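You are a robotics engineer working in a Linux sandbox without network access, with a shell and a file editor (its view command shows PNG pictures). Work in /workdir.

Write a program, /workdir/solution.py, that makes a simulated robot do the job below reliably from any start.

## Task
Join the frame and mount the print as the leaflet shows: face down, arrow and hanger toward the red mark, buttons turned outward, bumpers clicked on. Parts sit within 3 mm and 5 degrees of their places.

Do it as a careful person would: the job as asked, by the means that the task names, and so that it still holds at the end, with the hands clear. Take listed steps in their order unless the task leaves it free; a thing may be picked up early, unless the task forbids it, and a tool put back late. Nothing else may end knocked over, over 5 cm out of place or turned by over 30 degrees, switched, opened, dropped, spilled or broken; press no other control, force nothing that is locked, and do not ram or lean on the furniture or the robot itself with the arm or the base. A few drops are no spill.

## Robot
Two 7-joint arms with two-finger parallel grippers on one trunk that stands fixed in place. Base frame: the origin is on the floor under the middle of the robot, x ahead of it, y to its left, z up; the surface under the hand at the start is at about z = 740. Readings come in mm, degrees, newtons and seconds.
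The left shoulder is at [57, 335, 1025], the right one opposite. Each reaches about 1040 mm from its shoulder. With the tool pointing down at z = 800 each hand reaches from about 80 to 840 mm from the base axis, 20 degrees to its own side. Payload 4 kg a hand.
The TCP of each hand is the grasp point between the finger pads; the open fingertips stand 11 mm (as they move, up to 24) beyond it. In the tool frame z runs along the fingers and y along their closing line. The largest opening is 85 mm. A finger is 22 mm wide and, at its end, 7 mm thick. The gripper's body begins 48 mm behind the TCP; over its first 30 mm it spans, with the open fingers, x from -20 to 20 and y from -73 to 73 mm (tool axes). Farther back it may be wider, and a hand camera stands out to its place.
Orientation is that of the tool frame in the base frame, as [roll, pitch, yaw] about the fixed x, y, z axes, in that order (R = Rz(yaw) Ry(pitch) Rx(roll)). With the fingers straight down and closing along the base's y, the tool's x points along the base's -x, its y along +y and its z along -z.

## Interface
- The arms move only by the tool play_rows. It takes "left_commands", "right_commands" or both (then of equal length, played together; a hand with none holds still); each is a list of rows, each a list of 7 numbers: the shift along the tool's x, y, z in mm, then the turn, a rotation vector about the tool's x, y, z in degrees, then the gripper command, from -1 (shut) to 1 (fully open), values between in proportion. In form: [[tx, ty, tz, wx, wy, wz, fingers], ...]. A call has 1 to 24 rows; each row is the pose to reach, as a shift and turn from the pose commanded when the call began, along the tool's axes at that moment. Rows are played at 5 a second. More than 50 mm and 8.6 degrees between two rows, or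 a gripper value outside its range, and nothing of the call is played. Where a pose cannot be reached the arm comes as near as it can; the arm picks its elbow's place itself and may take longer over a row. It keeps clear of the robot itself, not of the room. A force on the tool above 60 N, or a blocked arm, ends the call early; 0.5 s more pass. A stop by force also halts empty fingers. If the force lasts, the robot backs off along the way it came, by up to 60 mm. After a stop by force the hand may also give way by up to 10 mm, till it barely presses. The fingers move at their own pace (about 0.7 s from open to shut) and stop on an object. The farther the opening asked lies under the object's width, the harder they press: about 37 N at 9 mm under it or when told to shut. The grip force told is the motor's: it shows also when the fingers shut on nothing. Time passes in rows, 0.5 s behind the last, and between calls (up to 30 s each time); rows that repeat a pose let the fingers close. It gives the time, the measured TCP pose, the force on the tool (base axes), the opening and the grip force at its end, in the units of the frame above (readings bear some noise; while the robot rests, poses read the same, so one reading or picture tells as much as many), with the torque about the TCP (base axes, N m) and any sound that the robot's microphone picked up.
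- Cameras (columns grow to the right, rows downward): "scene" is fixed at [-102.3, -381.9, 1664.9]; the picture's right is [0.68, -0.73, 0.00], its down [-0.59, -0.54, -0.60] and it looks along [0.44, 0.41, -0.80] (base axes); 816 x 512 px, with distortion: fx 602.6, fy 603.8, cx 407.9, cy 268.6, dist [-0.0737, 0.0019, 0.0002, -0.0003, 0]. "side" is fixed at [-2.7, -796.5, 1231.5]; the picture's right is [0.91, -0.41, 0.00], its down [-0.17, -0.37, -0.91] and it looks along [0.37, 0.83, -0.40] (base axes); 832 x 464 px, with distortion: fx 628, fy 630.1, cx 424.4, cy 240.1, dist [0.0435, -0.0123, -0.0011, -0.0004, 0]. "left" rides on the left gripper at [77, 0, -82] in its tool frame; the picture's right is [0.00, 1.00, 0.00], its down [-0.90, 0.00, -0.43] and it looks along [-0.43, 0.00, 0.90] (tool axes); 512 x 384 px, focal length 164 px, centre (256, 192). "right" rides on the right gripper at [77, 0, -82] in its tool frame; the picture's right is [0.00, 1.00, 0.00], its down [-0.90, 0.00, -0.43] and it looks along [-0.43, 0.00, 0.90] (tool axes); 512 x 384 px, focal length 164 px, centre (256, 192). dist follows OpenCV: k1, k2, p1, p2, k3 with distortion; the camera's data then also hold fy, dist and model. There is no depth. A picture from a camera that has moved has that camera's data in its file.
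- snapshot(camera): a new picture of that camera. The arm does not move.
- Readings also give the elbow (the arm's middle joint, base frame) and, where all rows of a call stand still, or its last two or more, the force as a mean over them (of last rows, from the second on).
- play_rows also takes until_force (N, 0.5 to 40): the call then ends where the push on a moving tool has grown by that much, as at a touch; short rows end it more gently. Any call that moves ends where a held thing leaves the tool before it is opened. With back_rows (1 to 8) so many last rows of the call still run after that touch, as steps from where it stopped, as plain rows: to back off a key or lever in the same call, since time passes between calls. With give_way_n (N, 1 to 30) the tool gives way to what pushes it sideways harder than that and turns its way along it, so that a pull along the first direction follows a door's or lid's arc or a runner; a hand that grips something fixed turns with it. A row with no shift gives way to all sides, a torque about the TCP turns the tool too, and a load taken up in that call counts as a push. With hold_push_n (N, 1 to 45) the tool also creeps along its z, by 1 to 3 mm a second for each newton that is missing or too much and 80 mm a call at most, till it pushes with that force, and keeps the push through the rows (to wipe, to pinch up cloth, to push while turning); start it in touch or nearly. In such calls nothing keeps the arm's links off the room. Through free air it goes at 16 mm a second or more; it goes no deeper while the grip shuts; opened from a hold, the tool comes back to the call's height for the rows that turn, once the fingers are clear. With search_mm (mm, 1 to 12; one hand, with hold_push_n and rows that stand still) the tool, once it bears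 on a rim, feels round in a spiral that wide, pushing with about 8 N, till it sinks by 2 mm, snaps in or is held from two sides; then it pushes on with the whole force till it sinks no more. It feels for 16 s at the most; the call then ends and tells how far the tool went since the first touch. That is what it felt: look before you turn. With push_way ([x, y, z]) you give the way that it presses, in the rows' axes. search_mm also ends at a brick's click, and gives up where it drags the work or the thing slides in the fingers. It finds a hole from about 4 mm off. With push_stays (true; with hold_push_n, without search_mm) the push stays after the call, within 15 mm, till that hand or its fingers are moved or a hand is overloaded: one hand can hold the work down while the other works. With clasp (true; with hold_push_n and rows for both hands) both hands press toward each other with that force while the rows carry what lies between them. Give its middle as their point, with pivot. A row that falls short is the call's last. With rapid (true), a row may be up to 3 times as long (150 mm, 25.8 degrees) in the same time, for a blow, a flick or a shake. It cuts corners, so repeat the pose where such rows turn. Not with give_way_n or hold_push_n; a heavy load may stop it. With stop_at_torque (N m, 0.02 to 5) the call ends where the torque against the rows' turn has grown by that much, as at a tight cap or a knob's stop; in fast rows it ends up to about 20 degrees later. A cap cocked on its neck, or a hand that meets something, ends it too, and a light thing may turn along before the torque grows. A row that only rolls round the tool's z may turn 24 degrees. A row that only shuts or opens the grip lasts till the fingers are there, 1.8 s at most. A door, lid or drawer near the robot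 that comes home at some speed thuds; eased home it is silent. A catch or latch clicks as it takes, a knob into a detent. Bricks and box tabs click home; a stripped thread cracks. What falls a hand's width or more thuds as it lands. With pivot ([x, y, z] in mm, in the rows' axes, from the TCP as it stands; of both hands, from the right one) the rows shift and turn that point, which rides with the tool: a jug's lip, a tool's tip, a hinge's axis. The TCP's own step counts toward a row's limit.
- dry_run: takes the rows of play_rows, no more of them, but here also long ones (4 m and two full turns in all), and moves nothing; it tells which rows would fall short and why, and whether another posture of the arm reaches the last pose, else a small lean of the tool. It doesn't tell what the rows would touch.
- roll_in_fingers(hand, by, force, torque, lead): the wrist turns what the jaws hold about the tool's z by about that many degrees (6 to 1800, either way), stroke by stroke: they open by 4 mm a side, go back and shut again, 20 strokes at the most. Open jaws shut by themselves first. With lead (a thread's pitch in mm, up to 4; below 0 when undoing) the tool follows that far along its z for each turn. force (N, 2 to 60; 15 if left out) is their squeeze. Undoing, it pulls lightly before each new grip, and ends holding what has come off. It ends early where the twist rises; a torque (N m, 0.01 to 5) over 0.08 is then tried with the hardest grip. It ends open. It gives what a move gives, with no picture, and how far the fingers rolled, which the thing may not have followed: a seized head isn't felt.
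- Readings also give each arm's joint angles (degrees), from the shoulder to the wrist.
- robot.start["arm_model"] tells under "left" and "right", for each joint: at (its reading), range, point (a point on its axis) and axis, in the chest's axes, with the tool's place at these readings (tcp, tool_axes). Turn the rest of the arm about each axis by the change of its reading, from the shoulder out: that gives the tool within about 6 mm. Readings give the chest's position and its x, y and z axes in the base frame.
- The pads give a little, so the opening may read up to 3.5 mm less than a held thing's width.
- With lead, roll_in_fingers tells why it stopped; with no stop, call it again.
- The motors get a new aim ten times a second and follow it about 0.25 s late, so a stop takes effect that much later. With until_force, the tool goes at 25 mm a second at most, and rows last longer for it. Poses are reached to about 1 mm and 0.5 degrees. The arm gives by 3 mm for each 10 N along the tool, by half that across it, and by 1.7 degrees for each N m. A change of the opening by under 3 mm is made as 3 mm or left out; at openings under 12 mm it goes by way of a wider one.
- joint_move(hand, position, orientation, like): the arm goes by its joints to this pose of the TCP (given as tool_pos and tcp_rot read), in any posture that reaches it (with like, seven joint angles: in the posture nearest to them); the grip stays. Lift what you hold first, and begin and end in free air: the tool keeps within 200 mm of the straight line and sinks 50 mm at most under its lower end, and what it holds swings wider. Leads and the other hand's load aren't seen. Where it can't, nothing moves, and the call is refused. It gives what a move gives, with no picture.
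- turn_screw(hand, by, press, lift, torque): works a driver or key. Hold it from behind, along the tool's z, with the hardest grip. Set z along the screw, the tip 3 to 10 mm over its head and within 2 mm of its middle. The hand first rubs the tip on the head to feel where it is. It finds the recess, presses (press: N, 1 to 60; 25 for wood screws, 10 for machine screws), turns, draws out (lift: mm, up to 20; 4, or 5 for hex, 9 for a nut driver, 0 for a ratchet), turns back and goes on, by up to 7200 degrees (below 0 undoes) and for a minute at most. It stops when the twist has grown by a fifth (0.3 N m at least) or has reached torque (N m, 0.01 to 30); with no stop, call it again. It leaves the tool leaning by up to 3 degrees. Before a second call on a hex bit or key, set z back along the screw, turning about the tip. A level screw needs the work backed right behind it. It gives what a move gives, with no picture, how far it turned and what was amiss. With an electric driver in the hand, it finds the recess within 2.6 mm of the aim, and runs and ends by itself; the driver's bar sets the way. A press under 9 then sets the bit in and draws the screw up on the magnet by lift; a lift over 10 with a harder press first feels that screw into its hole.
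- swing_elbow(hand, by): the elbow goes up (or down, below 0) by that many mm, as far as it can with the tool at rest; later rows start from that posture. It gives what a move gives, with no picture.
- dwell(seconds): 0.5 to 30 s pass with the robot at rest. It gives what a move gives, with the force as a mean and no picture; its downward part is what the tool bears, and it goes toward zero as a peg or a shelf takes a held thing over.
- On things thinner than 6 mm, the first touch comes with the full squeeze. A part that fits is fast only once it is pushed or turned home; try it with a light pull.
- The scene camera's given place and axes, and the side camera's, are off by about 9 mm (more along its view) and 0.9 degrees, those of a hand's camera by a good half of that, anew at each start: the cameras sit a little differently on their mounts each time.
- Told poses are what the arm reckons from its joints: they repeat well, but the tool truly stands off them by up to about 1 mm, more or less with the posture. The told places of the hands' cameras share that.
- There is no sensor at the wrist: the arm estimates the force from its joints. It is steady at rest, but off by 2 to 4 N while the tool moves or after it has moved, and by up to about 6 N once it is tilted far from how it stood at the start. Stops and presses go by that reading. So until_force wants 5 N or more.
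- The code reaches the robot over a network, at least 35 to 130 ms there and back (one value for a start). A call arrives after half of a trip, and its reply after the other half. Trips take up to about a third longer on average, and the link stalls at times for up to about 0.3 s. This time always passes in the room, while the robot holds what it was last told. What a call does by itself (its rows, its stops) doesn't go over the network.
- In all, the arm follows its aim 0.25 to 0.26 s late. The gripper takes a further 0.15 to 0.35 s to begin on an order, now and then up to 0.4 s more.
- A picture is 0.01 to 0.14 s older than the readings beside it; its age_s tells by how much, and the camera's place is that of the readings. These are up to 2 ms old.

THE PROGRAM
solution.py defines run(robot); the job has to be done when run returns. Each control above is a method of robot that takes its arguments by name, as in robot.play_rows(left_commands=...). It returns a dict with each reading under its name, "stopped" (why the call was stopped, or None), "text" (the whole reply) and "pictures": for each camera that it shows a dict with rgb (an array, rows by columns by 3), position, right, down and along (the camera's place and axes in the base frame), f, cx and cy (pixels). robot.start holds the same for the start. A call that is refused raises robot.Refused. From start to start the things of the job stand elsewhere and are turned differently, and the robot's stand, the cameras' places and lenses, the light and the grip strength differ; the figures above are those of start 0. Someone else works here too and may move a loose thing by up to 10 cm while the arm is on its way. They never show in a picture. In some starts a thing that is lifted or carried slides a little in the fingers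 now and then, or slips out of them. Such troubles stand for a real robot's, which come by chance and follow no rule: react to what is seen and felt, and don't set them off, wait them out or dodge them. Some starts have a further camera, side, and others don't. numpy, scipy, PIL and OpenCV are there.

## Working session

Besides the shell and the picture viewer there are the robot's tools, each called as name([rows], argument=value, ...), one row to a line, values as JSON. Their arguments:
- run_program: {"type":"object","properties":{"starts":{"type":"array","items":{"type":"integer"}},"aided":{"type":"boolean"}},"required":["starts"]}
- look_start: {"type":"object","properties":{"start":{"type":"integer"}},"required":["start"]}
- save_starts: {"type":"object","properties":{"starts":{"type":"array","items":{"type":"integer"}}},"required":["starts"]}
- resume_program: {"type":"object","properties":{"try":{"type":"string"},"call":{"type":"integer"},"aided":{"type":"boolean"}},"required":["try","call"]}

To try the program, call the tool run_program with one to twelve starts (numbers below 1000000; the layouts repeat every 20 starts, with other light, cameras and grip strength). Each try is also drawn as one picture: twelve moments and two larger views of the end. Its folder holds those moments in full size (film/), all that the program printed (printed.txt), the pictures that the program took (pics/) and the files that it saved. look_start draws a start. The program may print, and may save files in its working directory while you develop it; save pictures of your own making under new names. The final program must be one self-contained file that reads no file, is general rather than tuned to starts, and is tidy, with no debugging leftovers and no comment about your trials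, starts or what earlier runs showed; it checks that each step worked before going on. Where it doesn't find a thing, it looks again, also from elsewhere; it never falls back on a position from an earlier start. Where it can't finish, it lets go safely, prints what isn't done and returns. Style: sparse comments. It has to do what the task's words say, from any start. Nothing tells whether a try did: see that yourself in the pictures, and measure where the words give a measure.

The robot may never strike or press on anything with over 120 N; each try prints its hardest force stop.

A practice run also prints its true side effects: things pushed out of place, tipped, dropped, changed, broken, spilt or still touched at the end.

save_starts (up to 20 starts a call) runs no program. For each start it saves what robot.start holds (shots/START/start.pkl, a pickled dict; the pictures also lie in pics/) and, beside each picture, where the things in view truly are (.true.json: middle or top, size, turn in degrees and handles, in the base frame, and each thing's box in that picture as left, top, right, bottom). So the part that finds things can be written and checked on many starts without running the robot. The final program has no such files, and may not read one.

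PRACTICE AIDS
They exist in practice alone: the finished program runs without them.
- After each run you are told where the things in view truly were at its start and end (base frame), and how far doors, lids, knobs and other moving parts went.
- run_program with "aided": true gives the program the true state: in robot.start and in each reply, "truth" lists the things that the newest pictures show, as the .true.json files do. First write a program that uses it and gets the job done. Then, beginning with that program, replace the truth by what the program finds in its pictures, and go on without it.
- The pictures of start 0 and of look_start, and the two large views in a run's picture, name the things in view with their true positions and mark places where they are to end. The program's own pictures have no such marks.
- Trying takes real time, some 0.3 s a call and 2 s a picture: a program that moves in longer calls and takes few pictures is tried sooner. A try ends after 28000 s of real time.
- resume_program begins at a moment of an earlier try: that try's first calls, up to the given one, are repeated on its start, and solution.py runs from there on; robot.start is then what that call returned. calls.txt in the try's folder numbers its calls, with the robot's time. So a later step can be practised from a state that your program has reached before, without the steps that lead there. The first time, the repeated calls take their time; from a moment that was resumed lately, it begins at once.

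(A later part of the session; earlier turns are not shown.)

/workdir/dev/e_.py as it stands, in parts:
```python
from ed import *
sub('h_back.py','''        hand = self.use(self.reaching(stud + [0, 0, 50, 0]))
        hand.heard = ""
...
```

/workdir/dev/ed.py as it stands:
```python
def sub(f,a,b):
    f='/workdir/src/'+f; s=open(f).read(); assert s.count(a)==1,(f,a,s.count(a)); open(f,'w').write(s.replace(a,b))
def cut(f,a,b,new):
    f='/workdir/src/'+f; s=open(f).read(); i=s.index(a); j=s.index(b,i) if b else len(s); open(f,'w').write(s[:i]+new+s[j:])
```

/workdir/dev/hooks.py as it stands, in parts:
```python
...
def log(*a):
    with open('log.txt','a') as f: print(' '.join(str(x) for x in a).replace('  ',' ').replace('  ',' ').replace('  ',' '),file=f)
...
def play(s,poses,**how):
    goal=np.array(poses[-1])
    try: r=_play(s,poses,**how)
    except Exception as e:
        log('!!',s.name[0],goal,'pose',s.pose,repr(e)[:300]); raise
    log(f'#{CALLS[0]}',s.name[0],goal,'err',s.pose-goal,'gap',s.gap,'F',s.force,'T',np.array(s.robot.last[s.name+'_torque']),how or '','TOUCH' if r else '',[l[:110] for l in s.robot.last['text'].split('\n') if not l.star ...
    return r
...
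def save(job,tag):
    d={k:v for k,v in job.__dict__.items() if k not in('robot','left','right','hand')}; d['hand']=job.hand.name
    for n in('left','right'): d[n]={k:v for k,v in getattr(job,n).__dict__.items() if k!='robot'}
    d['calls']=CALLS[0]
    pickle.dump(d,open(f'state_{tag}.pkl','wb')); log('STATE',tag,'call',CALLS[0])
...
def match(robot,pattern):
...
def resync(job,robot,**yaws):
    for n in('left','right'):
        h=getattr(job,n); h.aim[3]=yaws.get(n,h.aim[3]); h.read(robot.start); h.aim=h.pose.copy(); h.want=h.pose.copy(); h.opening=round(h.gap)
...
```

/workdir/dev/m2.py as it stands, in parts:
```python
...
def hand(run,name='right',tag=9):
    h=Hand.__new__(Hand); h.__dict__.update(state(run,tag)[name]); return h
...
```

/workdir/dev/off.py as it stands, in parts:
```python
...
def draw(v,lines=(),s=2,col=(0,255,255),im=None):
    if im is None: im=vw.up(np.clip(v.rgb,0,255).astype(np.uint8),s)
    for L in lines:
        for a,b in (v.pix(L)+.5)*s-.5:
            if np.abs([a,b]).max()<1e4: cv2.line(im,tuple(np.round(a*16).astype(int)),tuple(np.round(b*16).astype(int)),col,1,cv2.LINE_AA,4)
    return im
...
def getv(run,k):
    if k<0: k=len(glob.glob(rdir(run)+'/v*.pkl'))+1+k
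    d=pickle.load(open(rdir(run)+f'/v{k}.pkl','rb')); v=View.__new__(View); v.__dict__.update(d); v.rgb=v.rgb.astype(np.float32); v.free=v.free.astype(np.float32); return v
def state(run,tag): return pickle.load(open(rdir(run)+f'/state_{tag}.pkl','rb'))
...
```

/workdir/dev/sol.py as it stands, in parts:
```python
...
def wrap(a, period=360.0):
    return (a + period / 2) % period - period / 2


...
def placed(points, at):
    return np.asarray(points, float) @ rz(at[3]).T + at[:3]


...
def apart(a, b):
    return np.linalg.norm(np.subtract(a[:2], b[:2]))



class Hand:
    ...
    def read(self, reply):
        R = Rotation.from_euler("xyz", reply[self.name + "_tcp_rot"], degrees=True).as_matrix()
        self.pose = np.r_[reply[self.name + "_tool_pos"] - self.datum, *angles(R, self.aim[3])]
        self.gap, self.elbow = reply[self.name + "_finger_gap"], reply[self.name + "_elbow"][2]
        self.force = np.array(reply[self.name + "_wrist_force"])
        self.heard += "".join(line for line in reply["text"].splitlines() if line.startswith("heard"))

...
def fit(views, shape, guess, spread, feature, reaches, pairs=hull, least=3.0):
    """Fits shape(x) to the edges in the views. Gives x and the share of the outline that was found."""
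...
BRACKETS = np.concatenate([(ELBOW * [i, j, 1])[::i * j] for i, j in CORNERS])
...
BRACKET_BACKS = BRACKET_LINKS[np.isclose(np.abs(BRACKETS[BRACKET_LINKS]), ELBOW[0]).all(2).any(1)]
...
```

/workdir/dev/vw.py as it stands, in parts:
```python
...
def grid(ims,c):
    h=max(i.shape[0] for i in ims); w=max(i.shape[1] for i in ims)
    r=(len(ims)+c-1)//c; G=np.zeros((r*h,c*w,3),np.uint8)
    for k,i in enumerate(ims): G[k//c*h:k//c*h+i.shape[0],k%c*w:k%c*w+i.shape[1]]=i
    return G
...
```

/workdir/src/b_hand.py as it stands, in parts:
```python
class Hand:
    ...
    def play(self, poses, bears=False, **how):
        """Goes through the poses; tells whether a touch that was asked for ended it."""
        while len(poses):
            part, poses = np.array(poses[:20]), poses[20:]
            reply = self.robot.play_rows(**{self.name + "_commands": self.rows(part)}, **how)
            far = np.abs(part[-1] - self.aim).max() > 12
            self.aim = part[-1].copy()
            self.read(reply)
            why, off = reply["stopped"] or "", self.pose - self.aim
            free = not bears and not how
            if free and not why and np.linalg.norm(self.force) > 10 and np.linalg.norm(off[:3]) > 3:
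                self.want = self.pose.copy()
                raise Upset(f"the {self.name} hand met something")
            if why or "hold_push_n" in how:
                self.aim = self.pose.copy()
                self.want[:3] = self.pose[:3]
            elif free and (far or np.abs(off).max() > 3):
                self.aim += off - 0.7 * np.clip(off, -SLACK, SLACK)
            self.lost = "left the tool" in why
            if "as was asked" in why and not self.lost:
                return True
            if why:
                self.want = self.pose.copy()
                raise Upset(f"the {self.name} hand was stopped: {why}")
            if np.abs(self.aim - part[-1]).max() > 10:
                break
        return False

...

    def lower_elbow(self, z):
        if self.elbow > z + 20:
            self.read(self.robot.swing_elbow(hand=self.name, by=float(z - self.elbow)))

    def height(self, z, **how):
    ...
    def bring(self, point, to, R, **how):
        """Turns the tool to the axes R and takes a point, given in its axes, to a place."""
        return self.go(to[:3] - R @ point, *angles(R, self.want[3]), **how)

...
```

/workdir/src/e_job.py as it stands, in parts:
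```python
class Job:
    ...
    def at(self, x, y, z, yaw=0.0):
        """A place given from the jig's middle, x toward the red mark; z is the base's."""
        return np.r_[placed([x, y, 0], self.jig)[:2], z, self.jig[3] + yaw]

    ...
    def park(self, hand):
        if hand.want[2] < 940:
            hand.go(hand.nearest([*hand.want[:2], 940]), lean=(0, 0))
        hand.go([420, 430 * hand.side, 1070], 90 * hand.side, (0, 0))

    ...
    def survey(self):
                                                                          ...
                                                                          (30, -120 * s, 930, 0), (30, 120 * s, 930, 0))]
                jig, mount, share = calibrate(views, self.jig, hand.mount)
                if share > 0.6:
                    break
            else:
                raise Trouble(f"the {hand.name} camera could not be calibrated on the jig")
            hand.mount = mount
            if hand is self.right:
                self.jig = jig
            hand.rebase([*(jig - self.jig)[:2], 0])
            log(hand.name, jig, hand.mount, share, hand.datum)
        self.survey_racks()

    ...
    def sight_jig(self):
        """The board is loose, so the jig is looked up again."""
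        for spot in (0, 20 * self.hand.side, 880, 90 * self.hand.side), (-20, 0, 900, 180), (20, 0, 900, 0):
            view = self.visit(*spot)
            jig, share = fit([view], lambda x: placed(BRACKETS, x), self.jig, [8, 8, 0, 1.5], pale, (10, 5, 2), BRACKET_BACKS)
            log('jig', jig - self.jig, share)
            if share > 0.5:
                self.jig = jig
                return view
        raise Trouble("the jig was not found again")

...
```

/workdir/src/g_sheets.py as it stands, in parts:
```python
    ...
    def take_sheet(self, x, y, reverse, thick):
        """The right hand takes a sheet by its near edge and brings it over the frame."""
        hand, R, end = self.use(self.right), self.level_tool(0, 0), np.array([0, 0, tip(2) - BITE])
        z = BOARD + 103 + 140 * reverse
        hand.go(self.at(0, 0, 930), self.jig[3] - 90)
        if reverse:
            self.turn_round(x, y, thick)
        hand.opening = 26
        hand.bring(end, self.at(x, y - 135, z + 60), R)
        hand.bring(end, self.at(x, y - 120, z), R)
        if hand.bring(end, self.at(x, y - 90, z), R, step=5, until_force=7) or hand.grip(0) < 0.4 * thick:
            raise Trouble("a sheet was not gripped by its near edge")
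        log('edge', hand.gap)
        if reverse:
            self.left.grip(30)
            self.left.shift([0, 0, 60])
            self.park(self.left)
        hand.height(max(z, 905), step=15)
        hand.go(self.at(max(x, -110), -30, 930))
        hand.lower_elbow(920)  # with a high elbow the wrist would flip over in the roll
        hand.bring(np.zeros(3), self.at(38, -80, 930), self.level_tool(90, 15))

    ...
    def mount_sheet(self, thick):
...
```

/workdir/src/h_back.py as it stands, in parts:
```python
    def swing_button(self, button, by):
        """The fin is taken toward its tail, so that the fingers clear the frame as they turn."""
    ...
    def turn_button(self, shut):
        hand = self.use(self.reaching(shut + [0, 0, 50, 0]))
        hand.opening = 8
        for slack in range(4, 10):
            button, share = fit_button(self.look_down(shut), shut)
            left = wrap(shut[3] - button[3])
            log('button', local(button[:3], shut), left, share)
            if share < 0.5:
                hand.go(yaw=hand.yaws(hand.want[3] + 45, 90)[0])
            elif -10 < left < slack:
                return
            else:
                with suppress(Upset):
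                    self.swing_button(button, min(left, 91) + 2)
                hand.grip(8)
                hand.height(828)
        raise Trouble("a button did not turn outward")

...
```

```bash
cd /workdir; cat src/d_shapes.py src/d_sheet.py; cat dev/off.py dev/vw.py
```

```text
PLATE = box((-108, 108), (-133, 133), (BOARD - BRACKET, FLOOR - BRACKET))
GREEN = np.array([116, 124, 111])
CORNERS = ((1, 1), (-1, 1), (-1, -1), (1, -1))
ELBOW = np.array([[0, 0, 0], [-48, 0, 0], [-48, -12, 0], [-12, -12, 0], [-12, -48, 0], [0, -48, 0]]) + [106.3, 131.3, 0]
BRACKETS = np.concatenate([(ELBOW * [i, j, 1])[::i * j] for i, j in CORNERS])
BRACKET_LINKS = np.concatenate([loop(6, 6 * k) for k in range(4)])
BRACKET_BACKS = BRACKET_LINKS[np.isclose(np.abs(BRACKETS[BRACKET_LINKS]), ELBOW[0]).all(2).any(1)]


def moulding(half):
    """Corners about the middle of the top face; the inner side is toward +y."""
    profile = ((0, -18), (0, -1), (1, 0), (28, 0), (34, -14), (34, -18), (33, -19), (1, -19))
    return np.array([[k * (half - y), y - 14, z] for k in (1, -1) for y, z in profile])


def on_board(x, y, margin=0):
    return (np.abs(x + 30) < 172 + margin) & (np.abs(y) < 440 + margin)


def find_plate(view):
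    """The blue plate's place, turned so that its x points at the red mark."""
    at = np.r_[view.pose[:2], FLOOR, 0]
    t, seen, grid = view.plan(tints(view), at, (400, 500), 2)
    warmth = t[..., 1] + t[..., 2]
    blues = cv2.morphologyEx(np.uint8(seen & (warmth < np.percentile(warmth[seen], 3) + 0.28)), cv2.MORPH_OPEN, np.ones((5, 5)))
    count, labels = cv2.connectedComponents(blues)
    for k in range(1, count):
        middle, size, yaw = cv2.minAreaRect(grid[labels == k][:, :2].astype(np.float32))
        if abs(min(size) - 216) < 30 and abs(max(size) - 266) < 35:
            for way in (0, 180):
                plate = np.r_[at[:2] + middle, BRACKET, wrap(yaw + way + 90 * (size[0] > size[1]))]
                mark, _, _ = view.plan(tints(view), np.r_[placed([98, 0, FLOOR - BRACKET], plate), plate[3]], (14, 14), 1)
                if np.sum(mark[..., 1] > np.median(t[labels == k][:, 1]) + 0.7) > 15:
                    return plate
    return None


def balance(view, jig):
    """The gains that give the board round the jig its true colour in this camera; its shaded parts are not overexposed."""
    rgb, seen, grid = view.plan(view.rgb, np.r_[placed([-30, 0, 0], jig)[:2], BOARD, jig[3]], (155, 200), 3)
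    rgb = rgb[seen & ((grid[..., 0] < -100) | (np.abs(grid[..., 1]) > 160))]
    return GREEN / np.median(rgb[rgb[:, 1] <= np.median(rgb[:, 1])], 0)


def calibrate(views, jig, mount):
    """Fits the jig's place and the camera's mount together; also gives the worst view's share of the outline."""
    def seen_as(points):
        def shape(x):
            for view in views:
                view.remount(x[4:])
            return placed(points, x)
        return shape

    plate, brackets = seen_as(PLATE), seen_as(BRACKETS)
    guess, spread = np.r_[jig, mount], np.array([30, 30, 0.01, 5, 8, 8, 10, 0.8, 0.8, 0.8])
    corners = []
    for view in views:
        tries = [fit([view], plate, guess + np.eye(10)[6] * z, spread, blue, (22, 10, 5))[0] for z in (-8, 8)]
        x, _ = max((fit([view], brackets, x, spread, pale, (5, 3, 2), BRACKET_LINKS) for x in tries), key=lambda t: t[1])
        corners.append(view.pix(brackets(x)))

    def errors(x):
        points = brackets(x)
        return np.r_[np.ravel([view.pix(points) - c for view, c in zip(views, corners)]), (x - guess) / spread]

    x = least_squares(errors, guess, loss="soft_l1", x_scale=spread).x
    x, _ = fit(views, brackets, x, spread, pale, (3, 2, 2), BRACKET_LINKS)
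    return x[:4], x[4:], min(fit([view], brackets, x, spread / 1000, pale, (2,), BRACKET_LINKS)[1] for view in views)


def hue(view):
    t = tints(view)
    return t[..., 1] - 0.45 * t[..., 2]


def wood(view, jig):
    """1 where a pixel has the mouldings' colour and -1 where not. Beside the board, on the table's wood, that is less sure."""
    t, under = tints(view), local(view.ground(np.dstack(np.indices(view.free.shape)[::-1]), BOARD), jig)
    board = on_board(under[..., 0], under[..., 1], -5)
    return np.float32(np.where(board, np.sign(t[..., 1] + t[..., 2] - 0.35), np.where((hue(view) > 0.09) & (t[..., 0] > 3.5), 1, -0.25)))


def long_sides(mask, at, res):
    """For each long straight side of the mask's patches: the place just inside its middle."""
    for contour in cv2.findContours(mask, cv2.RETR_EXTERNAL, cv2.CHAIN_APPROX_NONE)[0]:
        corners = (cv2.approxPolyDP(contour, 4 / res, True)[:, 0, ::-1] - (np.array(mask.shape) - 1) / 2) * res
        for a, b in corners[loop(len(corners))]:
            if 80 < apart(a, b) < 290:
                yield beside(np.r_[at[:2] + (a + b) / 2, BOARD + 19, bearing(a, b)], 0, 17, 0)


def fit_moulding(view, mask, half, guess):
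    """Gives a score, from the outline found and from how the wood fills the shape and ends with it, and the place."""
    def shape(x):
        return placed(moulding(half), x)

    place, _ = fit([view], shape, guess, [14, 8, 0, 5], lambda v: mask, (14, 7, 3), least=0.5)
    place, share = fit([view], shape, place, [3, 2, 0, 1.5], ruddy, (3, 2), least=1.5)
    covers = [view.cover([placed(moulding(h), place)]) for h in (half, half + 40)]
    plan, seen, _ = view.plan(np.float32(np.dstack([*covers, mask])), place - [0, 0, 5, 0], (160, 40), 1.5)
    body, lane, there = plan[seen].T
    right, wrong = body @ there.clip(0), (lane - body) @ there.clip(0) + body @ (-there).clip(0)
    return right / max(right + wrong, 16 * half) + 0.3 * share, place


def find_mouldings(view, jig, half):
    """The places of the loose mouldings that may be of this size."""
    at, mask = np.r_[view.pose[:2], BOARD + 14, 0], wood(view, jig)
    plan, seen, _ = view.plan(mask, at, (330, 330), 1.5)
    fits = []
    for guess in long_sides(cv2.morphologyEx(np.uint8(seen & (plan > 0)), cv2.MORPH_OPEN, np.ones((5, 5))), at, 1.5):
        x, y, _ = local(guess[:3], jig)
        if -240 < x < (155 if y > -230 else 300) and (abs(x) > 108 or abs(y) > 133):
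            levels = [BOARD] if on_board(x, y, -15) else [BOARD, TABLE] if on_board(x, y, 25) else [TABLE]
            for level, size, flip in product(levels, (LONG, SHORT), (0, 180)):
                top = np.r_[view.ground(view.pix(guess[:3]), level + 19), guess[3] + flip]
                fits.append((*fit_moulding(view, mask, size, top), size))
    out = []
    for score, place, size in sorted(fits, key=lambda t: -t[0] - 0.07 * (t[2] == half)):
        if score > 1 and all((np.abs(local(place[:3], p)[:2]) > (s, 22)).any() for p, s in out):
            out.append((place, size))
    return [place for place, size in out if size == half]


def find_stray(views, jig, half, near, laid):
    """The rough place of a moulding that has fallen near a point, maybe across the laid ones; or None."""
    x, y = np.abs(np.mgrid[-70:71, -18:19] * 2.0)
    body, ring = (x < half - 17) & (y < 14), (x < half + 14) & (y < 32) & ((x > half) | (y > 21))
    model = np.float32(body / body.sum() - 0.7 * ring / ring.sum())
    marks = [np.float32(np.where(wood(v, jig) > 0, 1.0 - 0.8 * v.cover(laid), -0.5)) for v in views]
    tries = []
    for z in BOARD + 14, FLOOR + 14, TOP + 4, TOP + 14:
        for yaw in range(0, 180, 3):
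            at = np.r_[near[:2], z, yaw]
            plans, seen, grids = zip(*[v.plan(mark, at, (250, 146), 2) for v, mark in zip(views, marks)])
            scores = cv2.matchTemplate(np.float32(np.sum(np.multiply(plans, seen), 0) / np.maximum(np.sum(seen, 0), 1)), model, cv2.TM_CCORR)
            i, j = np.unravel_index(scores.argmax(), scores.shape)
            tries.append((scores.max(), beside(at, *grids[0][i + 70, j + 18])))
    score, place = max(tries, key=lambda t: t[0])
    log('stray', score, place)
    return place if score > 0.7 else None



def outline_strength(view, a, b):
    """For lines from a to b: the sum of the colour steps across them, and the count of the points seen."""
    ends = view.pix(np.stack([a, b], -2))
    way = ends[..., 1:, :] - ends[..., :1, :]
    uv = ends[..., :1, :] + np.linspace(0.05, 0.95, 24)[:, None] * way
    across = 0.8 * way[..., ::-1] * [1, -1] / np.linalg.norm(way, axis=-1, keepdims=True)
    left, right = (sample(view.soft, (uv + k * across).reshape(-1, 24, 2)) for k in (1, -1))
    step = np.abs(left - right).sum(-1).reshape(uv.shape[:-1])
    seen = sample(view.free, uv.reshape(-1, 24, 2)).reshape(step.shape)
    return np.array([(seen * step / (step + 25)).sum(-1), seen.sum(-1)])


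def find_sheets(views, jig):
    """Where sheets stand upright on the board's left end: x and y from the jig, best first."""
    def strength(xs, ys):
        feet = np.stack(np.broadcast_arrays(xs[:, None], ys, BOARD - jig[2]), -1)
        corners = [placed(feet + [0, y, z], jig) for y, z in ((-90, 30), (-90, 130), (90, 130), (90, 30))]
        sides = [sum(outline_strength(view, a, b) for view in views) for a, b in zip(corners, corners[1:])]
        return np.prod([total / (count + 12) for total, count in sides], 0) ** (1 / 3)

    xs, ys = np.arange(-200, 135, 1.5), np.arange(225, 360, 1.5)
    scores, out = strength(xs, ys), []
    for _ in range(4):
        i, j = np.unravel_index(scores.argmax(), scores.shape)
        fine = np.arange(-4, 4.1, 0.5)
        weight = strength(xs[i] + fine, ys[j] + fine) ** 8
        out.append((*(np.r_[xs[i], ys[j]] + [weight.sum(1) @ fine, weight.sum(0) @ fine] / weight.sum()), scores[i, j]))
        scores[np.abs(xs - xs[i]) < 35] = 0
    return out


def face(views, foot, side):
    """The tints of a standing sheet's face toward -x or +x, from the view that has it most squarely."""
    view = min(views, key=lambda v: abs(local(v.eye, foot)[0] - 70 * side))
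    uv = view.pix(placed(np.stack(np.broadcast_arrays(0, np.arange(-80, 81)[:, None], np.arange(25, 126)), -1), foot))
    return sample(tints(view, 0.5), uv)[sample(view.free, uv) > 0.99]


def name_sheets(views, feet):
    """Acrylic, mount, print and back in this order, each with whether the face that has to lie up is toward +x."""
    def edge_tint(foot):
        view = min(views, key=lambda v: abs(local(v.eye, foot)[0]))
        strip = np.median(view.plan(tints(view, 0.5), foot + [0, 0, 130, 0], (4, 60), 0.5)[0], 1)
        return strip[strip[:, 0].argmax(), 1]

    def reds(foot):
        return [np.sum((t[:, 1] > 0.7) & (t[:, 2] < 0.3)) for t in (face(views, foot, side) for side in (-1, 1))]

    acrylic, *cards, back = sorted(feet, key=edge_tint)
    mount, picture = sorted(cards, key=lambda foot: max(reds(foot)))
    near = face(views, back, -1)
    bare = np.sum((near[:, 1] < 0.35) & (near[:, 2] > 0.8)) < 200
    return (acrylic, False), (mount, False), (picture, np.argmax(reds(picture)) == 1), (back, bare)
from sol import *; import vw, pickle, time, glob
np.set_printoptions(precision=2,suppress=True,linewidth=200)
class H: pass
def startv(s,name,mount=np.zeros(6)):
    class Rb: start=pickle.load(open(f'../shots/{s}/start.pkl','rb'))
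    h=Hand(Rb,name); h.mount=mount; return View(Rb.start['pictures'][name],h)
def draw(v,lines=(),s=2,col=(0,255,255),im=None):
    if im is None: im=vw.up(np.clip(v.rgb,0,255).astype(np.uint8),s)
    for L in lines:
        for a,b in (v.pix(L)+.5)*s-.5:
            if np.abs([a,b]).max()<1e4: cv2.line(im,tuple(np.round(a*16).astype(int)),tuple(np.round(b*16).astype(int)),col,1,cv2.LINE_AA,4)
    return im
def planim(v,at,half,res):
    im,seen,g=v.plan(v.rgb,np.array(at,float),half,res); return np.clip(im,0,255).astype(np.uint8)[::-1,::-1]
def rdir(run):
    if isinstance(run,tuple): return f'/workdir/runs/{run[0]:03d}_start{run[1]}'
    return sorted(glob.glob(f'/workdir/runs/{run:03d}_*'))[0]
def getv(run,k):
    if k<0: k=len(glob.glob(rdir(run)+'/v*.pkl'))+1+k
    d=pickle.load(open(rdir(run)+f'/v{k}.pkl','rb')); v=View.__new__(View); v.__dict__.update(d); v.rgb=v.rgb.astype(np.float32); v.free=v.free.astype(np.float32); return v
def state(run,tag): return pickle.load(open(rdir(run)+f'/state_{tag}.pkl','rb'))
def raw(v): return np.clip(v.rgb,0,255).astype(np.uint8)
import json
def truth(s):
    out={}
    for f in glob.glob(f'/workdir/shots/{s%20}/pics/*.true.json'):
        d=json.load(open(f)); d=d if isinstance(d,list) else [x for v in d.values() if isinstance(v,list) for x in v]
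        for t in d: out[(t['name'],tuple(t.get('centre',t.get('top',[]))))]=t
    return list(out.values())
import numpy as np, cv2, pickle
def load(p): return pickle.load(open(p,'rb'))
def proj(pic,P):
    d=np.asarray(P,float)-np.array(pic['position']); z=d@np.array(pic['along'])
    x=d@np.array(pic['right'])/z; y=d@np.array(pic['down'])/z
    if 'dist' in pic:
        k=pic['dist']; r2=x*x+y*y; f=1+k[0]*r2+k[1]*r2*r2
        x,y=x*f+2*k[2]*x*y+k[3]*(r2+2*x*x), y*f+k[2]*(r2+2*y*y)+2*k[3]*x*y
    return np.stack([pic['cx']+pic['f']*x,pic['cy']+pic.get('fy',pic['f'])*y],-1)
def rect(pic,o,ex,ey,w,h,s):
    j,i=np.meshgrid(np.arange(int(w*s))/s,np.arange(int(h*s))/s)
    P=np.array(o)+j[...,None]*np.array(ex)+i[...,None]*np.array(ey)
    uv=proj(pic,P).astype(np.float32)
    return cv2.remap(pic['rgb'],uv[...,0]-.5,uv[...,1]-.5,cv2.INTER_CUBIC)
def top(pic,cx,cy,z,w,h,s):
    "x up, y left"
    return rect(pic,[cx+h/2,cy+w/2,z],[0,-1,0],[-1,0,0],w,h,s)
def save(n,im): cv2.imwrite('/workdir/view/'+n+'.png',np.ascontiguousarray(im[...,::-1]))
def grid(ims,c):
    h=max(i.shape[0] for i in ims); w=max(i.shape[1] for i in ims)
    r=(len(ims)+c-1)//c; G=np.zeros((r*h,c*w,3),np.uint8)
    for k,i in enumerate(ims): G[k//c*h:k//c*h+i.shape[0],k%c*w:k%c*w+i.shape[1]]=i
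    return G
def up(im,s): return cv2.resize(im,None,fx=s,fy=s,interpolation=cv2.INTER_CUBIC)
```

```bash
cd /workdir/dev; cat > o50.py <<'E'
from off import *
R=(47,50); J=state(R,2)['jig']; print(J)
ims=[]
for k in 73,78:
    v=getv(R,k); im=draw(v,[placed(BRACKETS,J)[BRACKET_BACKS]],2); ims.append(im[100:700,150:900])
vw.save('a',vw.grid(ims,2))
E
python3 o50.py; cd ..; grep -h "^jig" runs/047_*/log.txt | sed 's/[][]//g' | awk '{printf "%s %s %s %.2f | ", $2,$3,$5,$6; if(NR%7==0) print ""}'
```

```text
[468.12 148.32 770.    -0.02]
0.49 0.4 0.08 0.97 | 0.19 -0.9 -0.02 0.94 | 0.27 -0.18 -0.01 0.92 | 0.06 0.12 -0.04 0.95 | 0.44 0.18 0.19 1.00 | 0.21 -1.31 -0.11 0.98 | 0.29 0.15 -0.03 1.00 | 
-0.12 0.19 -0.01 1.00 | -0.01 -0.1 0.03 1.00 | -0.05 0.04 -0.01 1.00 | 0.37 0.02 0.01 1.00 | -0.45 0.1 0.04 1.00 | -0.2 -0.27 0.15 0.97 | 0.52 -0.42 -0.23 0.96 | 
0.19 -0.03 0.04 0.96 | 0.01 -0.37 -0.03 0.96 | 0.1 0.21 -0.01 0.96 | -0. -0. 0.01 0.96 | -0.13 0.16 0.06 0.98 | -0.54 0.06 -0.07 0.96 | 0.16 -0.04 0.25 0.96 | 
0.81 0.89 -0.2 0.94 | 0.05 0.42 0.05 0.94 | -0.05 -0.36 0.02 0.93 | 0. -0.09 -0.03 0.91 | 0.03 0.01 0. 0.93 | 0.13 -0.01 -0.01 0.94 | -0.12 -0.28 -0.17 0.97 | 
-0.1 0.19 0.18 1.00 | 0.81 -1.03 -0.2 0.97 | 0.32 -0.06 0.24 0.95 | -0.12 -0.03 -0.01 0.96 | -0.18 0.15 0.02 0.94 | 0.67 -0.34 -0.19 0.92 | -0.08 0.05 -0.01 0.92 | 
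0.37 -0.11 0.04 0.92 | -0.27 0.14 -0.04 0.92 | -0.04 -0.03 -0. 0.92 | 0.01 0.27 -0.01 0.92 | -0.1 -0.17 0.08 0.95 | 0.22 -0.64 0.19 1.00 | 0.76 -0.41 -0.15 0.98 | 
0.12 0.01 -0.03 0.99 | -0.03 0.08 -0.01 1.00 | 0.27 -0.09 0.01 0.99 | 0.02 0.01 0.02 0.99 | -0.25 -0.19 -0.02 1.00 | -0. -11.83 0.17 0.77 | 0.09 -12.89 -0.07 0.54 | 
-0.48 14.07 0.17 0.40 | -0.34 -1.61 0.13 0.25 | -0.1 -1.65 0.05 0.20 | -0.01 -0.09 0.18 0.97 | 0.91 12.59 -0.23 0.76 | 0.12 0.02 0.18 0.98 | 0.89 -0.91 -0.19 0.95 | 
-0.1 -0.08 -0.05 0.96 | 0.09 0. 0.06 0.97 | -0.07 -0.07 -0.02 0.96 | -0.02 0.03 -0. 0.94 | 0.1 0.27 -0. 0.93 | -0.03 0.14 0.01 0.93 | 0.51 -0.23 0.23 0.96 | 
0.52 0.44 -0.01 0.92 | 0.12 0.66 0.08 0.98 | 0.64 -1.08 0.01 0.98 | -0.14 0.02 -0.01 0.96 | 0.21 0.24 -0.04 0.97 | 0.11 -0.24 0.27 0.97 | 0.1 -0.52 -0.26 0.97 | 
0.26 0.23 0.05 0.97 | -0.02 -0.15 -0.03 0.98 | 0.04 0.05 -0.01 0.98 | 0.04 0.01 0.02 0.98 | -0.11 -0.12 -0. 0.98 | 0.63 0.15 0.07 0.98 | 
```

View /workdir/view/a.png

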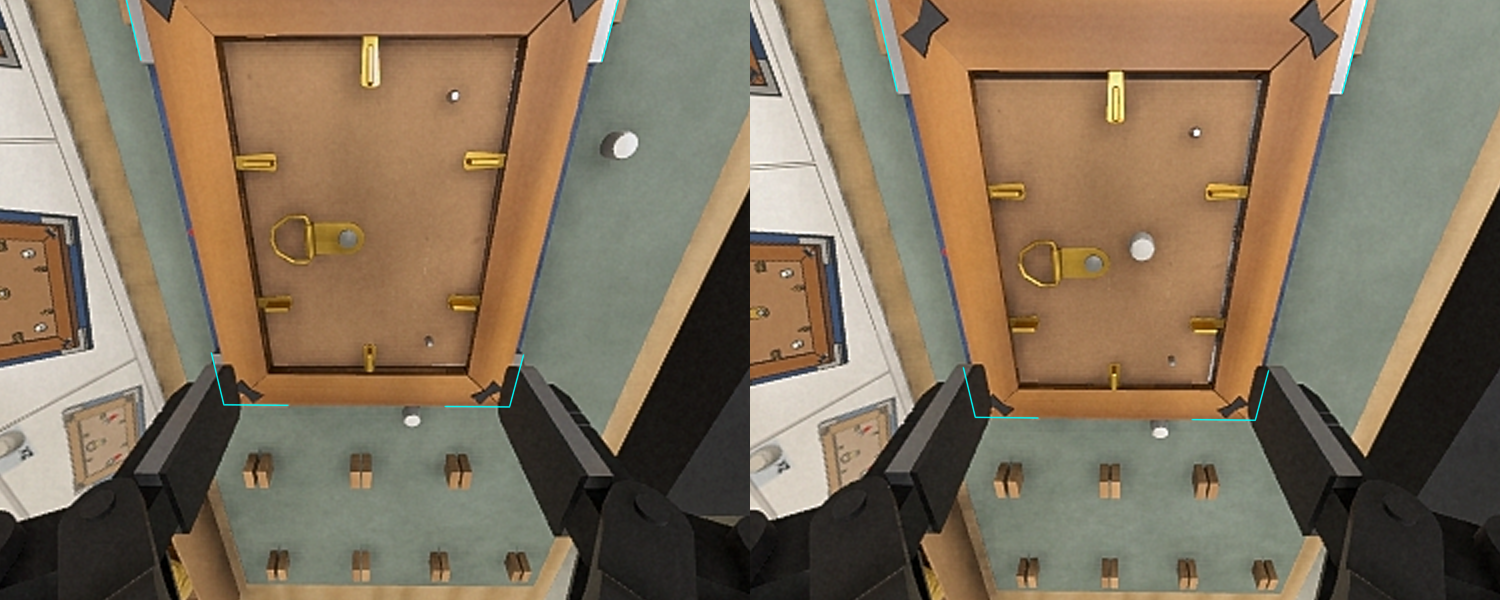

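```bash
cd /workdir; grep -H "^jig" runs/04[47]_*/log.txt | awk '$0~/12\.59/' ; cd dev; cat > ojig.py <<'E'
from off import *
import re,time
for r in sorted(glob.glob('/workdir/runs/047_*')):
    s=int(r.split('start')[1]); L=open(r+'/log.txt').read().split('\n'); J=state((47,s),9)['jig']; out=[]
    for i,l in enumerate(L):
        if l.startswith('jig '):
            k=int(L[i-1].split()[1]); v=getv((47,s),k)
            t=time.time()
            T=[fit([v],lambda x:placed(BRACKETS,x),J+[x,y,0,0],[8,8,0,1.5],pale,(4,2),BRACKET_BACKS) for x,y in product((0,-7,7),(0,-7,7,-14,14))]
            T.sort(key=lambda t:-t[1]); b=T[0]; wrong=[t[1] for t in T if apart(t[0],b[0])>2.5]
            out.append(f'{(b[0]-J)[:2].round(1)} {b[1]:.2f}/{max(wrong or [0]):.2f}')
    print(s,' '.join(out),round(time.time()-t,1))
E
python3 ojig.py
```

```text
runs/047_start52/log.txt:jig [ 0.91 12.59 0. -0.23] 0.7564102564102564
35 [0.5 0.4] 0.97/0.70 [ 0.7 -0.5] 0.94/0.64 [ 0.9 -0.7] 0.93/0.66 [ 1.  -0.6] 0.95/0.68 0.3
41 [0.4 0.2] 1.00/0.64 [ 0.7 -1.1] 0.98/0.64 [ 0.9 -1. ] 1.00/0.64 [ 0.8 -0.8] 1.00/0.64 [ 0.8 -0.9] 1.00/0.63 [ 0.8 -0.8] 1.00/0.65 [ 1.1 -0.8] 1.00/0.63 [ 0.7 -0.7] 1.00/0.63 0.3
42 [-0.2 -0.3] 0.97/0.64 [ 0.3 -0.7] 0.97/0.65 [ 0.5 -0.7] 0.96/0.64 [ 0.5 -1.1] 0.96/0.63 [ 0.6 -0.9] 0.96/0.65 [ 0.6 -0.9] 0.96/0.63 [ 0.5 -0.7] 0.98/0.64 [-0.1 -0.6] 0.96/0.67 0.3
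44 [ 0.2 -0. ] 0.96/0.72 [1.  0.9] 0.94/0.74 [1.  1.3] 0.94/0.71 [1.  0.9] 0.93/0.72 [1.  0.8] 0.91/0.73 [1.  0.8] 0.93/0.73 [1.1 0.8] 0.94/0.71 [1.  0.5] 0.97/0.64 0.3
47 [-0.1  0.2] 1.00/0.61 [ 0.7 -0.8] 0.97/0.63 0.3
48 [ 0.3 -0.1] 0.95/0.55 [ 0.2 -0.1] 0.96/0.68 [0.  0.1] 0.95/0.66 [ 0.7 -0.3] 0.92/0.53 [ 0.6 -0.2] 0.92/0.55 [ 1.  -0.3] 0.92/0.59 [ 0.7 -0.2] 0.92/0.57 [ 0.7 -0.2] 0.92/0.58 [0.7 0. ] 0.92/0.53 [ 0.6 -0.1] 0.94/0.68 0.3
50 [ 0.2 -0.6] 1.00/0.67 [ 1. -1.] 0.98/0.63 [ 1.1 -1. ] 0.99/0.66 [ 1.1 -1. ] 1.00/0.68 [ 1.3 -1. ] 1.00/0.65 [ 1.4 -1. ] 0.99/0.63 [ 1.1 -1.2] 1.00/0.65 [ 1.1 -0.5] 0.90/0.77 [ 1.  -0.4] 0.88/0.61 [ 0.9 -0.4] 0.86/0.53 [ 0.8 -0.5] 0.96/0.59 [ 1.  -0.6] 0.91/0.52 0.3
52 [-0.  -0.1] 0.97/0.74 [ 1.  -0.9] 0.90/0.77 0.3
53 [0.1 0. ] 0.98/0.58 [ 1.  -0.9] 0.95/0.66 [ 0.9 -1. ] 0.96/0.63 [ 1. -1.] 0.98/0.61 [ 0.9 -1. ] 0.96/0.63 [ 0.9 -1. ] 0.94/0.63 [ 1.  -0.7] 0.93/0.63 [ 1.  -0.6] 0.93/0.59 0.3
54 [ 0.5 -0.2] 0.96/0.63 [1.  0.2] 0.92/0.63 0.3
55 [0.1 0.7] 0.98/0.74 [ 0.8 -0.4] 0.98/0.74 [ 0.6 -0.4] 0.96/0.72 [ 0.8 -0.2] 0.98/0.73 0.3
56 [ 0.1 -0.2] 0.97/0.50 [ 0.2 -0.8] 0.97/0.54 [ 0.5 -0.5] 0.97/0.61 [ 0.4 -0.7] 0.98/0.58 [ 0.5 -0.6] 0.98/0.60 [ 0.5 -0.6] 0.98/0.60 [ 0.4 -0.7] 0.98/0.52 [ 1.  -0.6] 0.98/0.56 0.3
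```

```bash
cd /workdir; for s in 41 42 44 48 53 56 50; do echo -n "$s: "; grep "^button" runs/047_start$s/log.txt | sed -E 's/.*\] //' | awk '{printf "%.1f(%.2f) ",$1,$2}'; echo; done; cat dev/ed.py; grep -n "def fit_button" -A22 src/d_small.py; cat src/d_space.py
```

```text
41: 89.7(1.00) 0.5(1.00) 89.5(1.00) 0.2(1.00) 89.6(1.00) 1.6(1.00) 91.6(0.96) 0.5(1.00) 88.1(0.88) -0.0(1.00) 88.8(1.00) 0.2(1.00) 
42: 89.4(1.00) 0.0(1.00) 88.8(1.00) 0.7(1.00) 89.7(1.00) -0.4(1.00) 89.0(1.00) 1.1(1.00) 89.3(0.93) -0.9(1.00) 88.5(1.00) -0.8(1.00) 
44: 91.5(0.59) 1.5(0.85) 96.0(0.78) 7.7(0.79) 0.6(0.85) 89.9(0.97) -5.8(0.76) 88.5(0.56) -3.4(0.79) 88.7(1.00) -3.2(0.81) 87.5(0.74) 0.7(1.00) 
48: 89.5(1.00) -0.1(1.00) 87.8(0.92) 0.0(1.00) 88.4(1.00) -2.1(0.92) 87.8(0.91) 0.7(1.00) 88.7(1.00) -0.6(1.00) 89.0(1.00) -0.7(1.00) 
53: 89.8(1.00) -0.9(1.00) 88.8(1.00) -1.1(1.00) 88.5(1.00) 1.0(0.83) 85.2(0.58) 0.4(0.88) 86.0(0.84) -0.7(1.00) 88.9(1.00) -2.3(0.88) 
56: 90.0(0.79) 0.3(0.84) 89.0(0.96) 0.6(1.00) 87.9(0.79) -3.1(0.71) 96.6(0.65) 2.3(0.75) 86.0(0.79) -0.2(0.92) 89.8(0.75) -2.5(0.84) 
50: 92.2(0.89) 1.5(0.84) 91.1(0.96) 0.6(1.00) 91.9(0.96) 2.7(0.92) 89.1(0.92) -1.8(1.00) 88.3(1.00) -1.3(0.97) 86.9(0.74) -0.7(1.00) 
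def sub(f,a,b):
    f='/workdir/src/'+f; s=open(f).read(); assert s.count(a)==1,(f,a,s.count(a)); open(f,'w').write(s.replace(a,b))
def cut(f,a,b,new):
    f='/workdir/src/'+f; s=open(f).read(); i=s.index(a); j=s.index(b,i) if b else len(s); open(f,'w').write(s[:i]+new+s[j:])
92:def fit_button(view, shut):
93-    """The button's pivot and the way its blade points, from the place that it has when turned outward."""
94-    tries = [fit([view], lambda x: placed(BLADE, x), shut - [0, 0, 0, a], [2, 2, 0, 15], brass, (5, 3, 2), loop(4)[:3], 4.0) for a in (0, 30, 60, 90)]
95-    return max(tries, key=lambda t: t[1])
96-
97-
98-def find_stud(view, guess):
99-    """The middle of the stud's grey top, or None."""
100-    rgb, _, grid = view.plan(view.rgb, guess, (7, 7), 0.25)
101-    steel = cv2.GaussianBlur(rgb[..., 2] - 0.5 * rgb[..., 0], (0, 0), 2)
102-    low, high = np.median(steel), steel.max()
103-    spot = steel > (low + high) / 2
104-    if high - low < 15 or not 4 < spot.sum() / 16 < 25:
105-        return None
106-    return np.r_[placed(grid[spot].mean(0), guess), guess[3]]
107-
108-


def lattice(xs, ys, zs):
    return box(*(np.linspace(a, b, int((b - a) / 5) + 2) for a, b in (xs, ys, zs)))


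@cache
def gripper(gap):
    """Points that fill the hand and its camera, in the tool's axes."""
    t, g = tip(gap), gap / 2
    half = np.concatenate([lattice((-11, 11), (g, g + 7.5), (t - 12, t)), lattice((-11, 11), (g, g + 13), (t - 36, t - 12)),
                           lattice((-18, 18), (g, g + 28), (-48, t - 36)), lattice((-20, 20), (0, 64 + gap / 9), (-78, -48)),
                           lattice((30, 100), (0, 24), (-125, -68)), lattice((-64, -30), (0, 20), (-125, -83)),
                           lattice((30, 90), (0, 48), (-168, -135))])
    barrel = [[r * np.cos(a), r * np.sin(a), z] for a in np.arange(0, 6.28, 0.13)
              for r, z in ((39, -78), (39, -100), (42, -125), (50, -150), (50, -180), (55, -220), (60, -260), (60, -300))]
    return np.concatenate([half, half * [1, -1, 1], barrel])


def clearance(pose, points, blocks):
    """The hand's least distance, up to 10, from upright blocks: (place of the top's middle, half length, half width)."""
    points = pose[:3] + points @ axes(pose).T
    least = 10.0
    for top, *half in blocks:
        p = local(points[points[:, 2] < top[2] + least], top)
        out = np.c_[np.abs(p[:, :2]) - half, p[:, 2]]
        least = (np.linalg.norm(np.maximum(out, 0), axis=1) + np.minimum(out.max(1), 0)).min(initial=least)
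    return least
```

```bash
cd /workdir/dev; cat > e1.py <<'E'
from ed import *
sub('h_back.py','''            left = wrap(shut[3] - button[3])
''','''            left = min(wrap(shut[3] - button[3]), 90)
            button[3] = shut[3] - left
''')
sub('h_back.py','self.swing_button(button, min(left, 91) + 2)','self.swing_button(button, left + 2.5)')
sub('h_back.py','for slack in range(4, 10):','for slack in range(3, 9):')
cut('e_job.py','''            jig, share = fit([view], lambda x: placed(BRACKETS, x), self.jig, [8''','''                self.jig = jig
                return view''','''            jig, share = max((fit([view], partial(placed, BRACKETS), self.jig + [x, y, 0, 0], [8, 8, 0, 1.5], pale, (4, 2), BRACKET_BACKS)
                              for x, y in product((0, -7, 7, -14, 14), repeat=2)), key=lambda t: t[1])
            log('jig', jig - self.jig, share)
            if share > (0.6 if apart(jig, self.jig) < 3 else 0.85):
''')
sub('b_hand.py','''            self.lost = "left the tool" in why
            if "as was asked" in why and not self.lost:
''','''            self.lost = "left the tool" in why
            if self.lost and self.opening > 0:
                break
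            if "as was asked" in why and not self.lost:
''')
sub('b_hand.py','''    def lower_elbow(self, z):
        if self.elbow > z + 20:
            self.read(self.robot.swing_elbow(hand=self.name, by=float(z - self.elbow)))
''','''    def keep_elbow(self, low, high):
        by = float(np.clip(self.elbow, low, high) - self.elbow)
        if abs(by) > 20:
            self.read(self.robot.swing_elbow(hand=self.name, by=by))
''')
sub('g_sheets.py','hand.lower_elbow(920)','hand.keep_elbow(880, 920)')
sub('g_sheets.py','''        hand.bring(end, self.at(x, y - 135, z + 60), R)
''','''        hand.bring(end, self.at(x, y - 135, z + 80), R)
        hand.keep_elbow(1020, 1500)
''')
E
python3 e1.py; sed -i "s/'gap',s.gap,'F'/'gap',s.gap,'el',round(s.elbow),'F'/" hooks.py
cat > t9.py <<'E'
def run(robot):
    job=match(robot,'04[47]_start*/state_7'); resync(job,robot)
    job.mount_sheet(2); job.mount_sheet(2); job.park(job.right)
E
cd ..; dev/mk.sh t9.py; grep "STATE 7" runs/047_start54/log.txt runs/044_start46/log.txt
```

```text
runs/047_start54/log.txt:STATE 7 call 396
runs/044_start46/log.txt:STATE 7 call 457
```

resume_program(try="047_start47", call=452)

```text
start 47: the program ran to its end; ended at 740 s after 98 calls; force stops 0; side effects: none; picture: runs/050_start47/film.png
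truly, at the start (base frame, mm): long moulding middle [577.0, -335.0, 761.0], turned 78.0 degrees; long moulding middle [405.0, -300.0, 761.0], turned -90.0 degrees; short moulding middle [485.0, -300.0, 761.0], turned -90.0 degrees; short moulding middle [295.0, -332.0, 761.0], turned -122.0 degrees; butterfly key middle [301.0, 0.0, 758.0], turned -33.0 degrees; butterfly key middle [328.0, -100.0, 758.0], turned 79.0 degrees; butterfly key middle [338.0, 26.0, 758.0], turned -93.0 degrees; butterfly key middle [302.0, -130.0, 758.0], turned -90.0 degrees; acrylic sheet middle [302.0, 295.0, 817.0], turned -90.0 degrees; large window mount middle [388.0, 295.0, 817.0], turned -90.0 degrees; river print middle [473.0, 295.0, 817.0], turned 90.0 degrees; buttoned back middle [557.0, 295.0, 817.0], turned -90.0 degrees; wall bumper middle [318.0, 90.0, 757.0], turned -122.0 degrees; wall bumper middle [333.0, -40.0, 757.0], turned 20.0 degrees; upper right frame button middle [554.0, 253.0, 871.0], turned to -0.0 degrees (shut 90.0, open 0.0); upper left frame button middle [554.0, 333.0, 871.0], turned to -0.0 degrees (shut 90.0, open 0.0)
truly, at the end (base frame, mm): long moulding middle [545.0, 1.0, 771.0], turned 90.0 degrees; long moulding middle [391.0, 1.0, 771.0], turned -90.0 degrees; short moulding middle [467.0, 103.0, 771.0], turned 180.0 degrees; short moulding middle [468.0, -101.0, 771.0], turned 0.0 degrees; butterfly key middle [549.0, 107.0, 775.0], turned -42.0 degrees; butterfly key middle [386.0, 107.0, 775.0], turned 47.0 degrees; butterfly key middle [549.0, -105.0, 775.0], turned -134.0 degrees; butterfly key middle [387.0, -105.0, 775.0], turned -45.0 degrees; acrylic sheet middle [468.0, 2.0, 768.0], turned -90.0 degrees; large window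 mount middle [468.0, 1.0, 770.0], turned -90.0 degrees; river print middle [473.0, 295.0, 817.0], turned 90.0 degrees; buttoned back middle [557.0, 295.0, 817.0], turned -90.0 degrees; wall bumper middle [318.0, 90.0, 757.0], turned -122.0 degrees; wall bumper middle [333.0, -40.0, 757.0], turned 20.0 degrees; upper left frame button middle [553.0, 333.0, 871.0], turned to -0.0 degrees (shut 90.0, open 0.0); left frame button middle [554.0, 374.0, 819.0], turned to 0.0 degrees (shut 90.0, open 0.0)
truly, parts that move: upper right frame button turns from 90 (shut) to 0 (open) degrees: -0 at the start, -0 to -0 on the way, 0 at the end; upper left frame button turns from 90 (shut) to 0 (open) degrees: -0 at the start, -0 to -0 on the way, -0 at the end; left frame button turns from 90 (shut) to 0 (open) degrees: 0 at the start, 0 to 0 on the way, 0 at the end; right frame button turns from 90 (shut) to 0 (open) degrees: 0 at the start, 0 to 0 on the way, 0 at the end
```

```bash
cd /workdir; grep -E "^#|!!" runs/050_start47/log.txt | sed -E 's/err \[[^]]*\]//; s/ T \[[^]]*\]//; s/ F \[[^]]*\]//' | awk 'NR>=3 && NR<=14 || NR>=44 && NR<=56' | cut -c1-170; grep -c leant runs/050_start47/log.txt
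```

```text
#455 r [466.84 -20.21 880. -89.76 0. 0. ]  gap 85.2 el 1361 q [ 30 37 -11 87 8 57 47]
#458 r [467.51 -1.18 930. -90.02 0. 0. ]  gap 85.2 el 1369 q [ 32 35 -12 80 7 66 45]
#459 r [302.49 149.54 935. -90.02 90. -0.02]  gap 25.5 el 892 q [-14 109 -82 131 7 -28 105]
#461 r [302.5 164.54 855. -90.02 90. -0.02]  gap 25.5 el 935 q [ -9 103 -60 124 52 -36 62]
#462 r [302.51 194.54 855. -90.02 90. -0.02]  gap 25.5 el 940 {'until_force': 7} q [ -4 102 -62 121 49 -38 62]
#463 r [302.51 194.54 855. -90.02 90. -0.02]  gap 2.0 el 940 {'bears': True} q [ -4 102 -62 121 49 -38 62]
#464 r [302.51 194.54 905. -90.02 90. -0.02]  gap 2.0 el 996 q [ -3 95 -64 125 42 -40 62]
#465 r [357.5 -31.15 930. -90.02 90. -0.02]  gap 2.0 el 888 q [-51 110 -81 131 53 12 57]
#466 r [ 505.49 -81.19 930. -180.02 75. -0.02]  gap 2.0 el 1071 q [-47 84 -79 105 6 31 0]
#467 r [ 513.81 -93.1 905.63 -186.4 65.19 5.26]  gap 2.0 el 1133 q [-42 76 -72 99 4 39 -10]
#468 r [ 513.81 -93.1 873.63 -186.4 65.19 5.26]  gap 2.0 el 1109 q [-42 79 -70 99 5 37 -8]
#469 r [ 513.81 -93.1 854.63 -186.4 65.19 5.26]  gap 2.5 el 1092 {'bears': True} q [-42 82 -69 98 5 38 -6]
#502 r [389.29 194.82 855. -90.05 90. -0.08]  gap 26.5 el 928 {'until_force': 7} q [-10 104 -69 109 65 -20 44]
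#503 r [389.29 194.82 855. -90.05 90. -0.08]  gap 1.5 el 927 {'bears': True} q [-10 104 -69 109 65 -20 43]
#504 r [389.29 194.82 905. -90.05 90. -0.08]  gap 1.5 el 987 q [ -9 96 -70 112 57 -23 44]
#505 r [389.09 -30.05 930. -90.05 90. -0.08]  gap 1.5 el 843 q [-50 116 -90 125 63 23 47]
#507 r [ 505.26 -80.15 930. -180.05 75. -0.07]  gap 1.5 el 1080 q [-46 83 -77 105 3 32 2]
#508 r [ 513.58 -92.06 905.63 -186.43 65.2 5.22]  gap 1.5 el 1144 q [-42 74 -70 99 0 39 -7]
#509 r [ 513.58 -92.06 873.63 -186.43 65.2 5.22]  gap 1.5 el 1116 q [-41 78 -68 98 2 38 -5]
#510 r [ 513.58 -92.06 856.63 -186.43 65.2 5.22]  gap 1.5 el 1105 {'bears': True} q [-41 80 -67 99 2 37 -4]
#511 r [ 523.08 -92.07 856.63 -186.43 65.2 5.22]  gap 1.5 el 1104 {'bears': True} q [-40 80 -67 97 2 38 -4]
#512 r [ 508.25 -92.06 853.16 -180.05 65. -0.06]  gap 1.5 el 1097 {'bears': True} q [-44 81 -69 104 6 29 3]
#513 r [ 506.26 -84.06 851.16 -180.05 65. -0.06]  gap 1.5 el 1096 {'bears': True} q [-43 81 -69 105 6 28 2]
#514 r [ 505.76 -84.06 848.66 -180.05 65. -0.06]  gap 2.0 el 1094 {'bears': True} q [-43 81 -68 105 6 28 3]
#515 r [ 505.76 -84.06 848.66 -180.05 65. -0.06]  gap 40.0 el 1095 {'bears': True} q [-43 81 -68 105 6 28 3]
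0
```

resume_program(try="044_start46", call=457)

```text
start 46: the program ran to its end; ended at 751 s after 83 calls; force stops 0; side effects: none; picture: runs/051_start46/film.png
truly, at the start (base frame, mm): long moulding middle [565.0, -350.0, 761.0], turned -90.0 degrees; long moulding middle [405.0, -350.0, 761.0], turned -90.0 degrees; short moulding middle [487.0, -448.0, 761.0], turned 89.0 degrees; short moulding middle [281.0, -281.0, 761.0], turned 102.0 degrees; butterfly key middle [310.0, 96.0, 758.0], turned -23.0 degrees; butterfly key middle [324.0, 26.0, 758.0], turned -63.0 degrees; butterfly key middle [333.0, -62.0, 758.0], turned 3.0 degrees; butterfly key middle [589.0, -207.0, 758.0], turned -127.0 degrees; acrylic sheet middle [302.0, 245.0, 817.0], turned -90.0 degrees; large window mount middle [388.0, 245.0, 817.0], turned -90.0 degrees; river print middle [473.0, 245.0, 817.0], turned 90.0 degrees; buttoned back middle [558.0, 245.0, 817.0], turned -90.0 degrees; wall bumper middle [339.0, -117.0, 757.0], turned 174.0 degrees; wall bumper middle [302.0, -8.0, 757.0], turned 0.0 degrees; upper right frame button middle [554.0, 203.0, 871.0], turned to -0.0 degrees (shut 90.0, open 0.0); right frame button middle [555.0, 166.0, 815.0], turned to 0.0 degrees (shut 90.0, open 0.0)
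truly, at the end (base frame, mm): long moulding middle [545.0, -50.0, 771.0], turned 90.0 degrees; long moulding middle [390.0, -49.0, 771.0], turned -90.0 degrees; short moulding middle [468.0, 53.0, 771.0], turned 180.0 degrees; short moulding middle [467.0, -152.0, 771.0], turned 0.0 degrees; butterfly key middle [386.0, -155.0, 775.0], turned -46.0 degrees; butterfly key middle [549.0, 56.0, 775.0], turned -45.0 degrees; butterfly key middle [548.0, -156.0, 775.0], turned 44.0 degrees; butterfly key middle [387.0, 57.0, 775.0], turned -136.0 degrees; acrylic sheet middle [468.0, -48.0, 768.0], turned -90.0 degrees; large window mount middle [467.0, -48.0, 770.0], turned -90.0 degrees; river print middle [474.0, 245.0, 817.0], turned 90.0 degrees; buttoned back middle [557.0, 245.0, 817.0], turned -90.0 degrees; wall bumper middle [324.0, -185.0, 757.0], turned -143.0 degrees; wall bumper middle [302.0, -8.0, 757.0], turned 0.0 degrees; upper left frame button middle [553.0, 283.0, 871.0], turned to -0.0 degrees (shut 90.0, open 0.0); left frame button middle [555.0, 324.0, 819.0], turned to 0.0 degrees (shut 90.0, open 0.0)
truly, parts that move: upper right frame button turns from 90 (shut) to 0 (open) degrees: -0 at the start, -0 to -0 on the way, -0 at the end; right frame button turns from 90 (shut) to 0 (open) degrees: 0 at the start, 0 to 0 on the way, 0 at the end; upper left frame button turns from 90 (shut) to 0 (open) degrees: -0 at the start, -0 to -0 on the way, -0 at the end; left frame button turns from 90 (shut) to 0 (open) degrees: 0 at the start, 0 to 0 on the way, 0 at the end
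```

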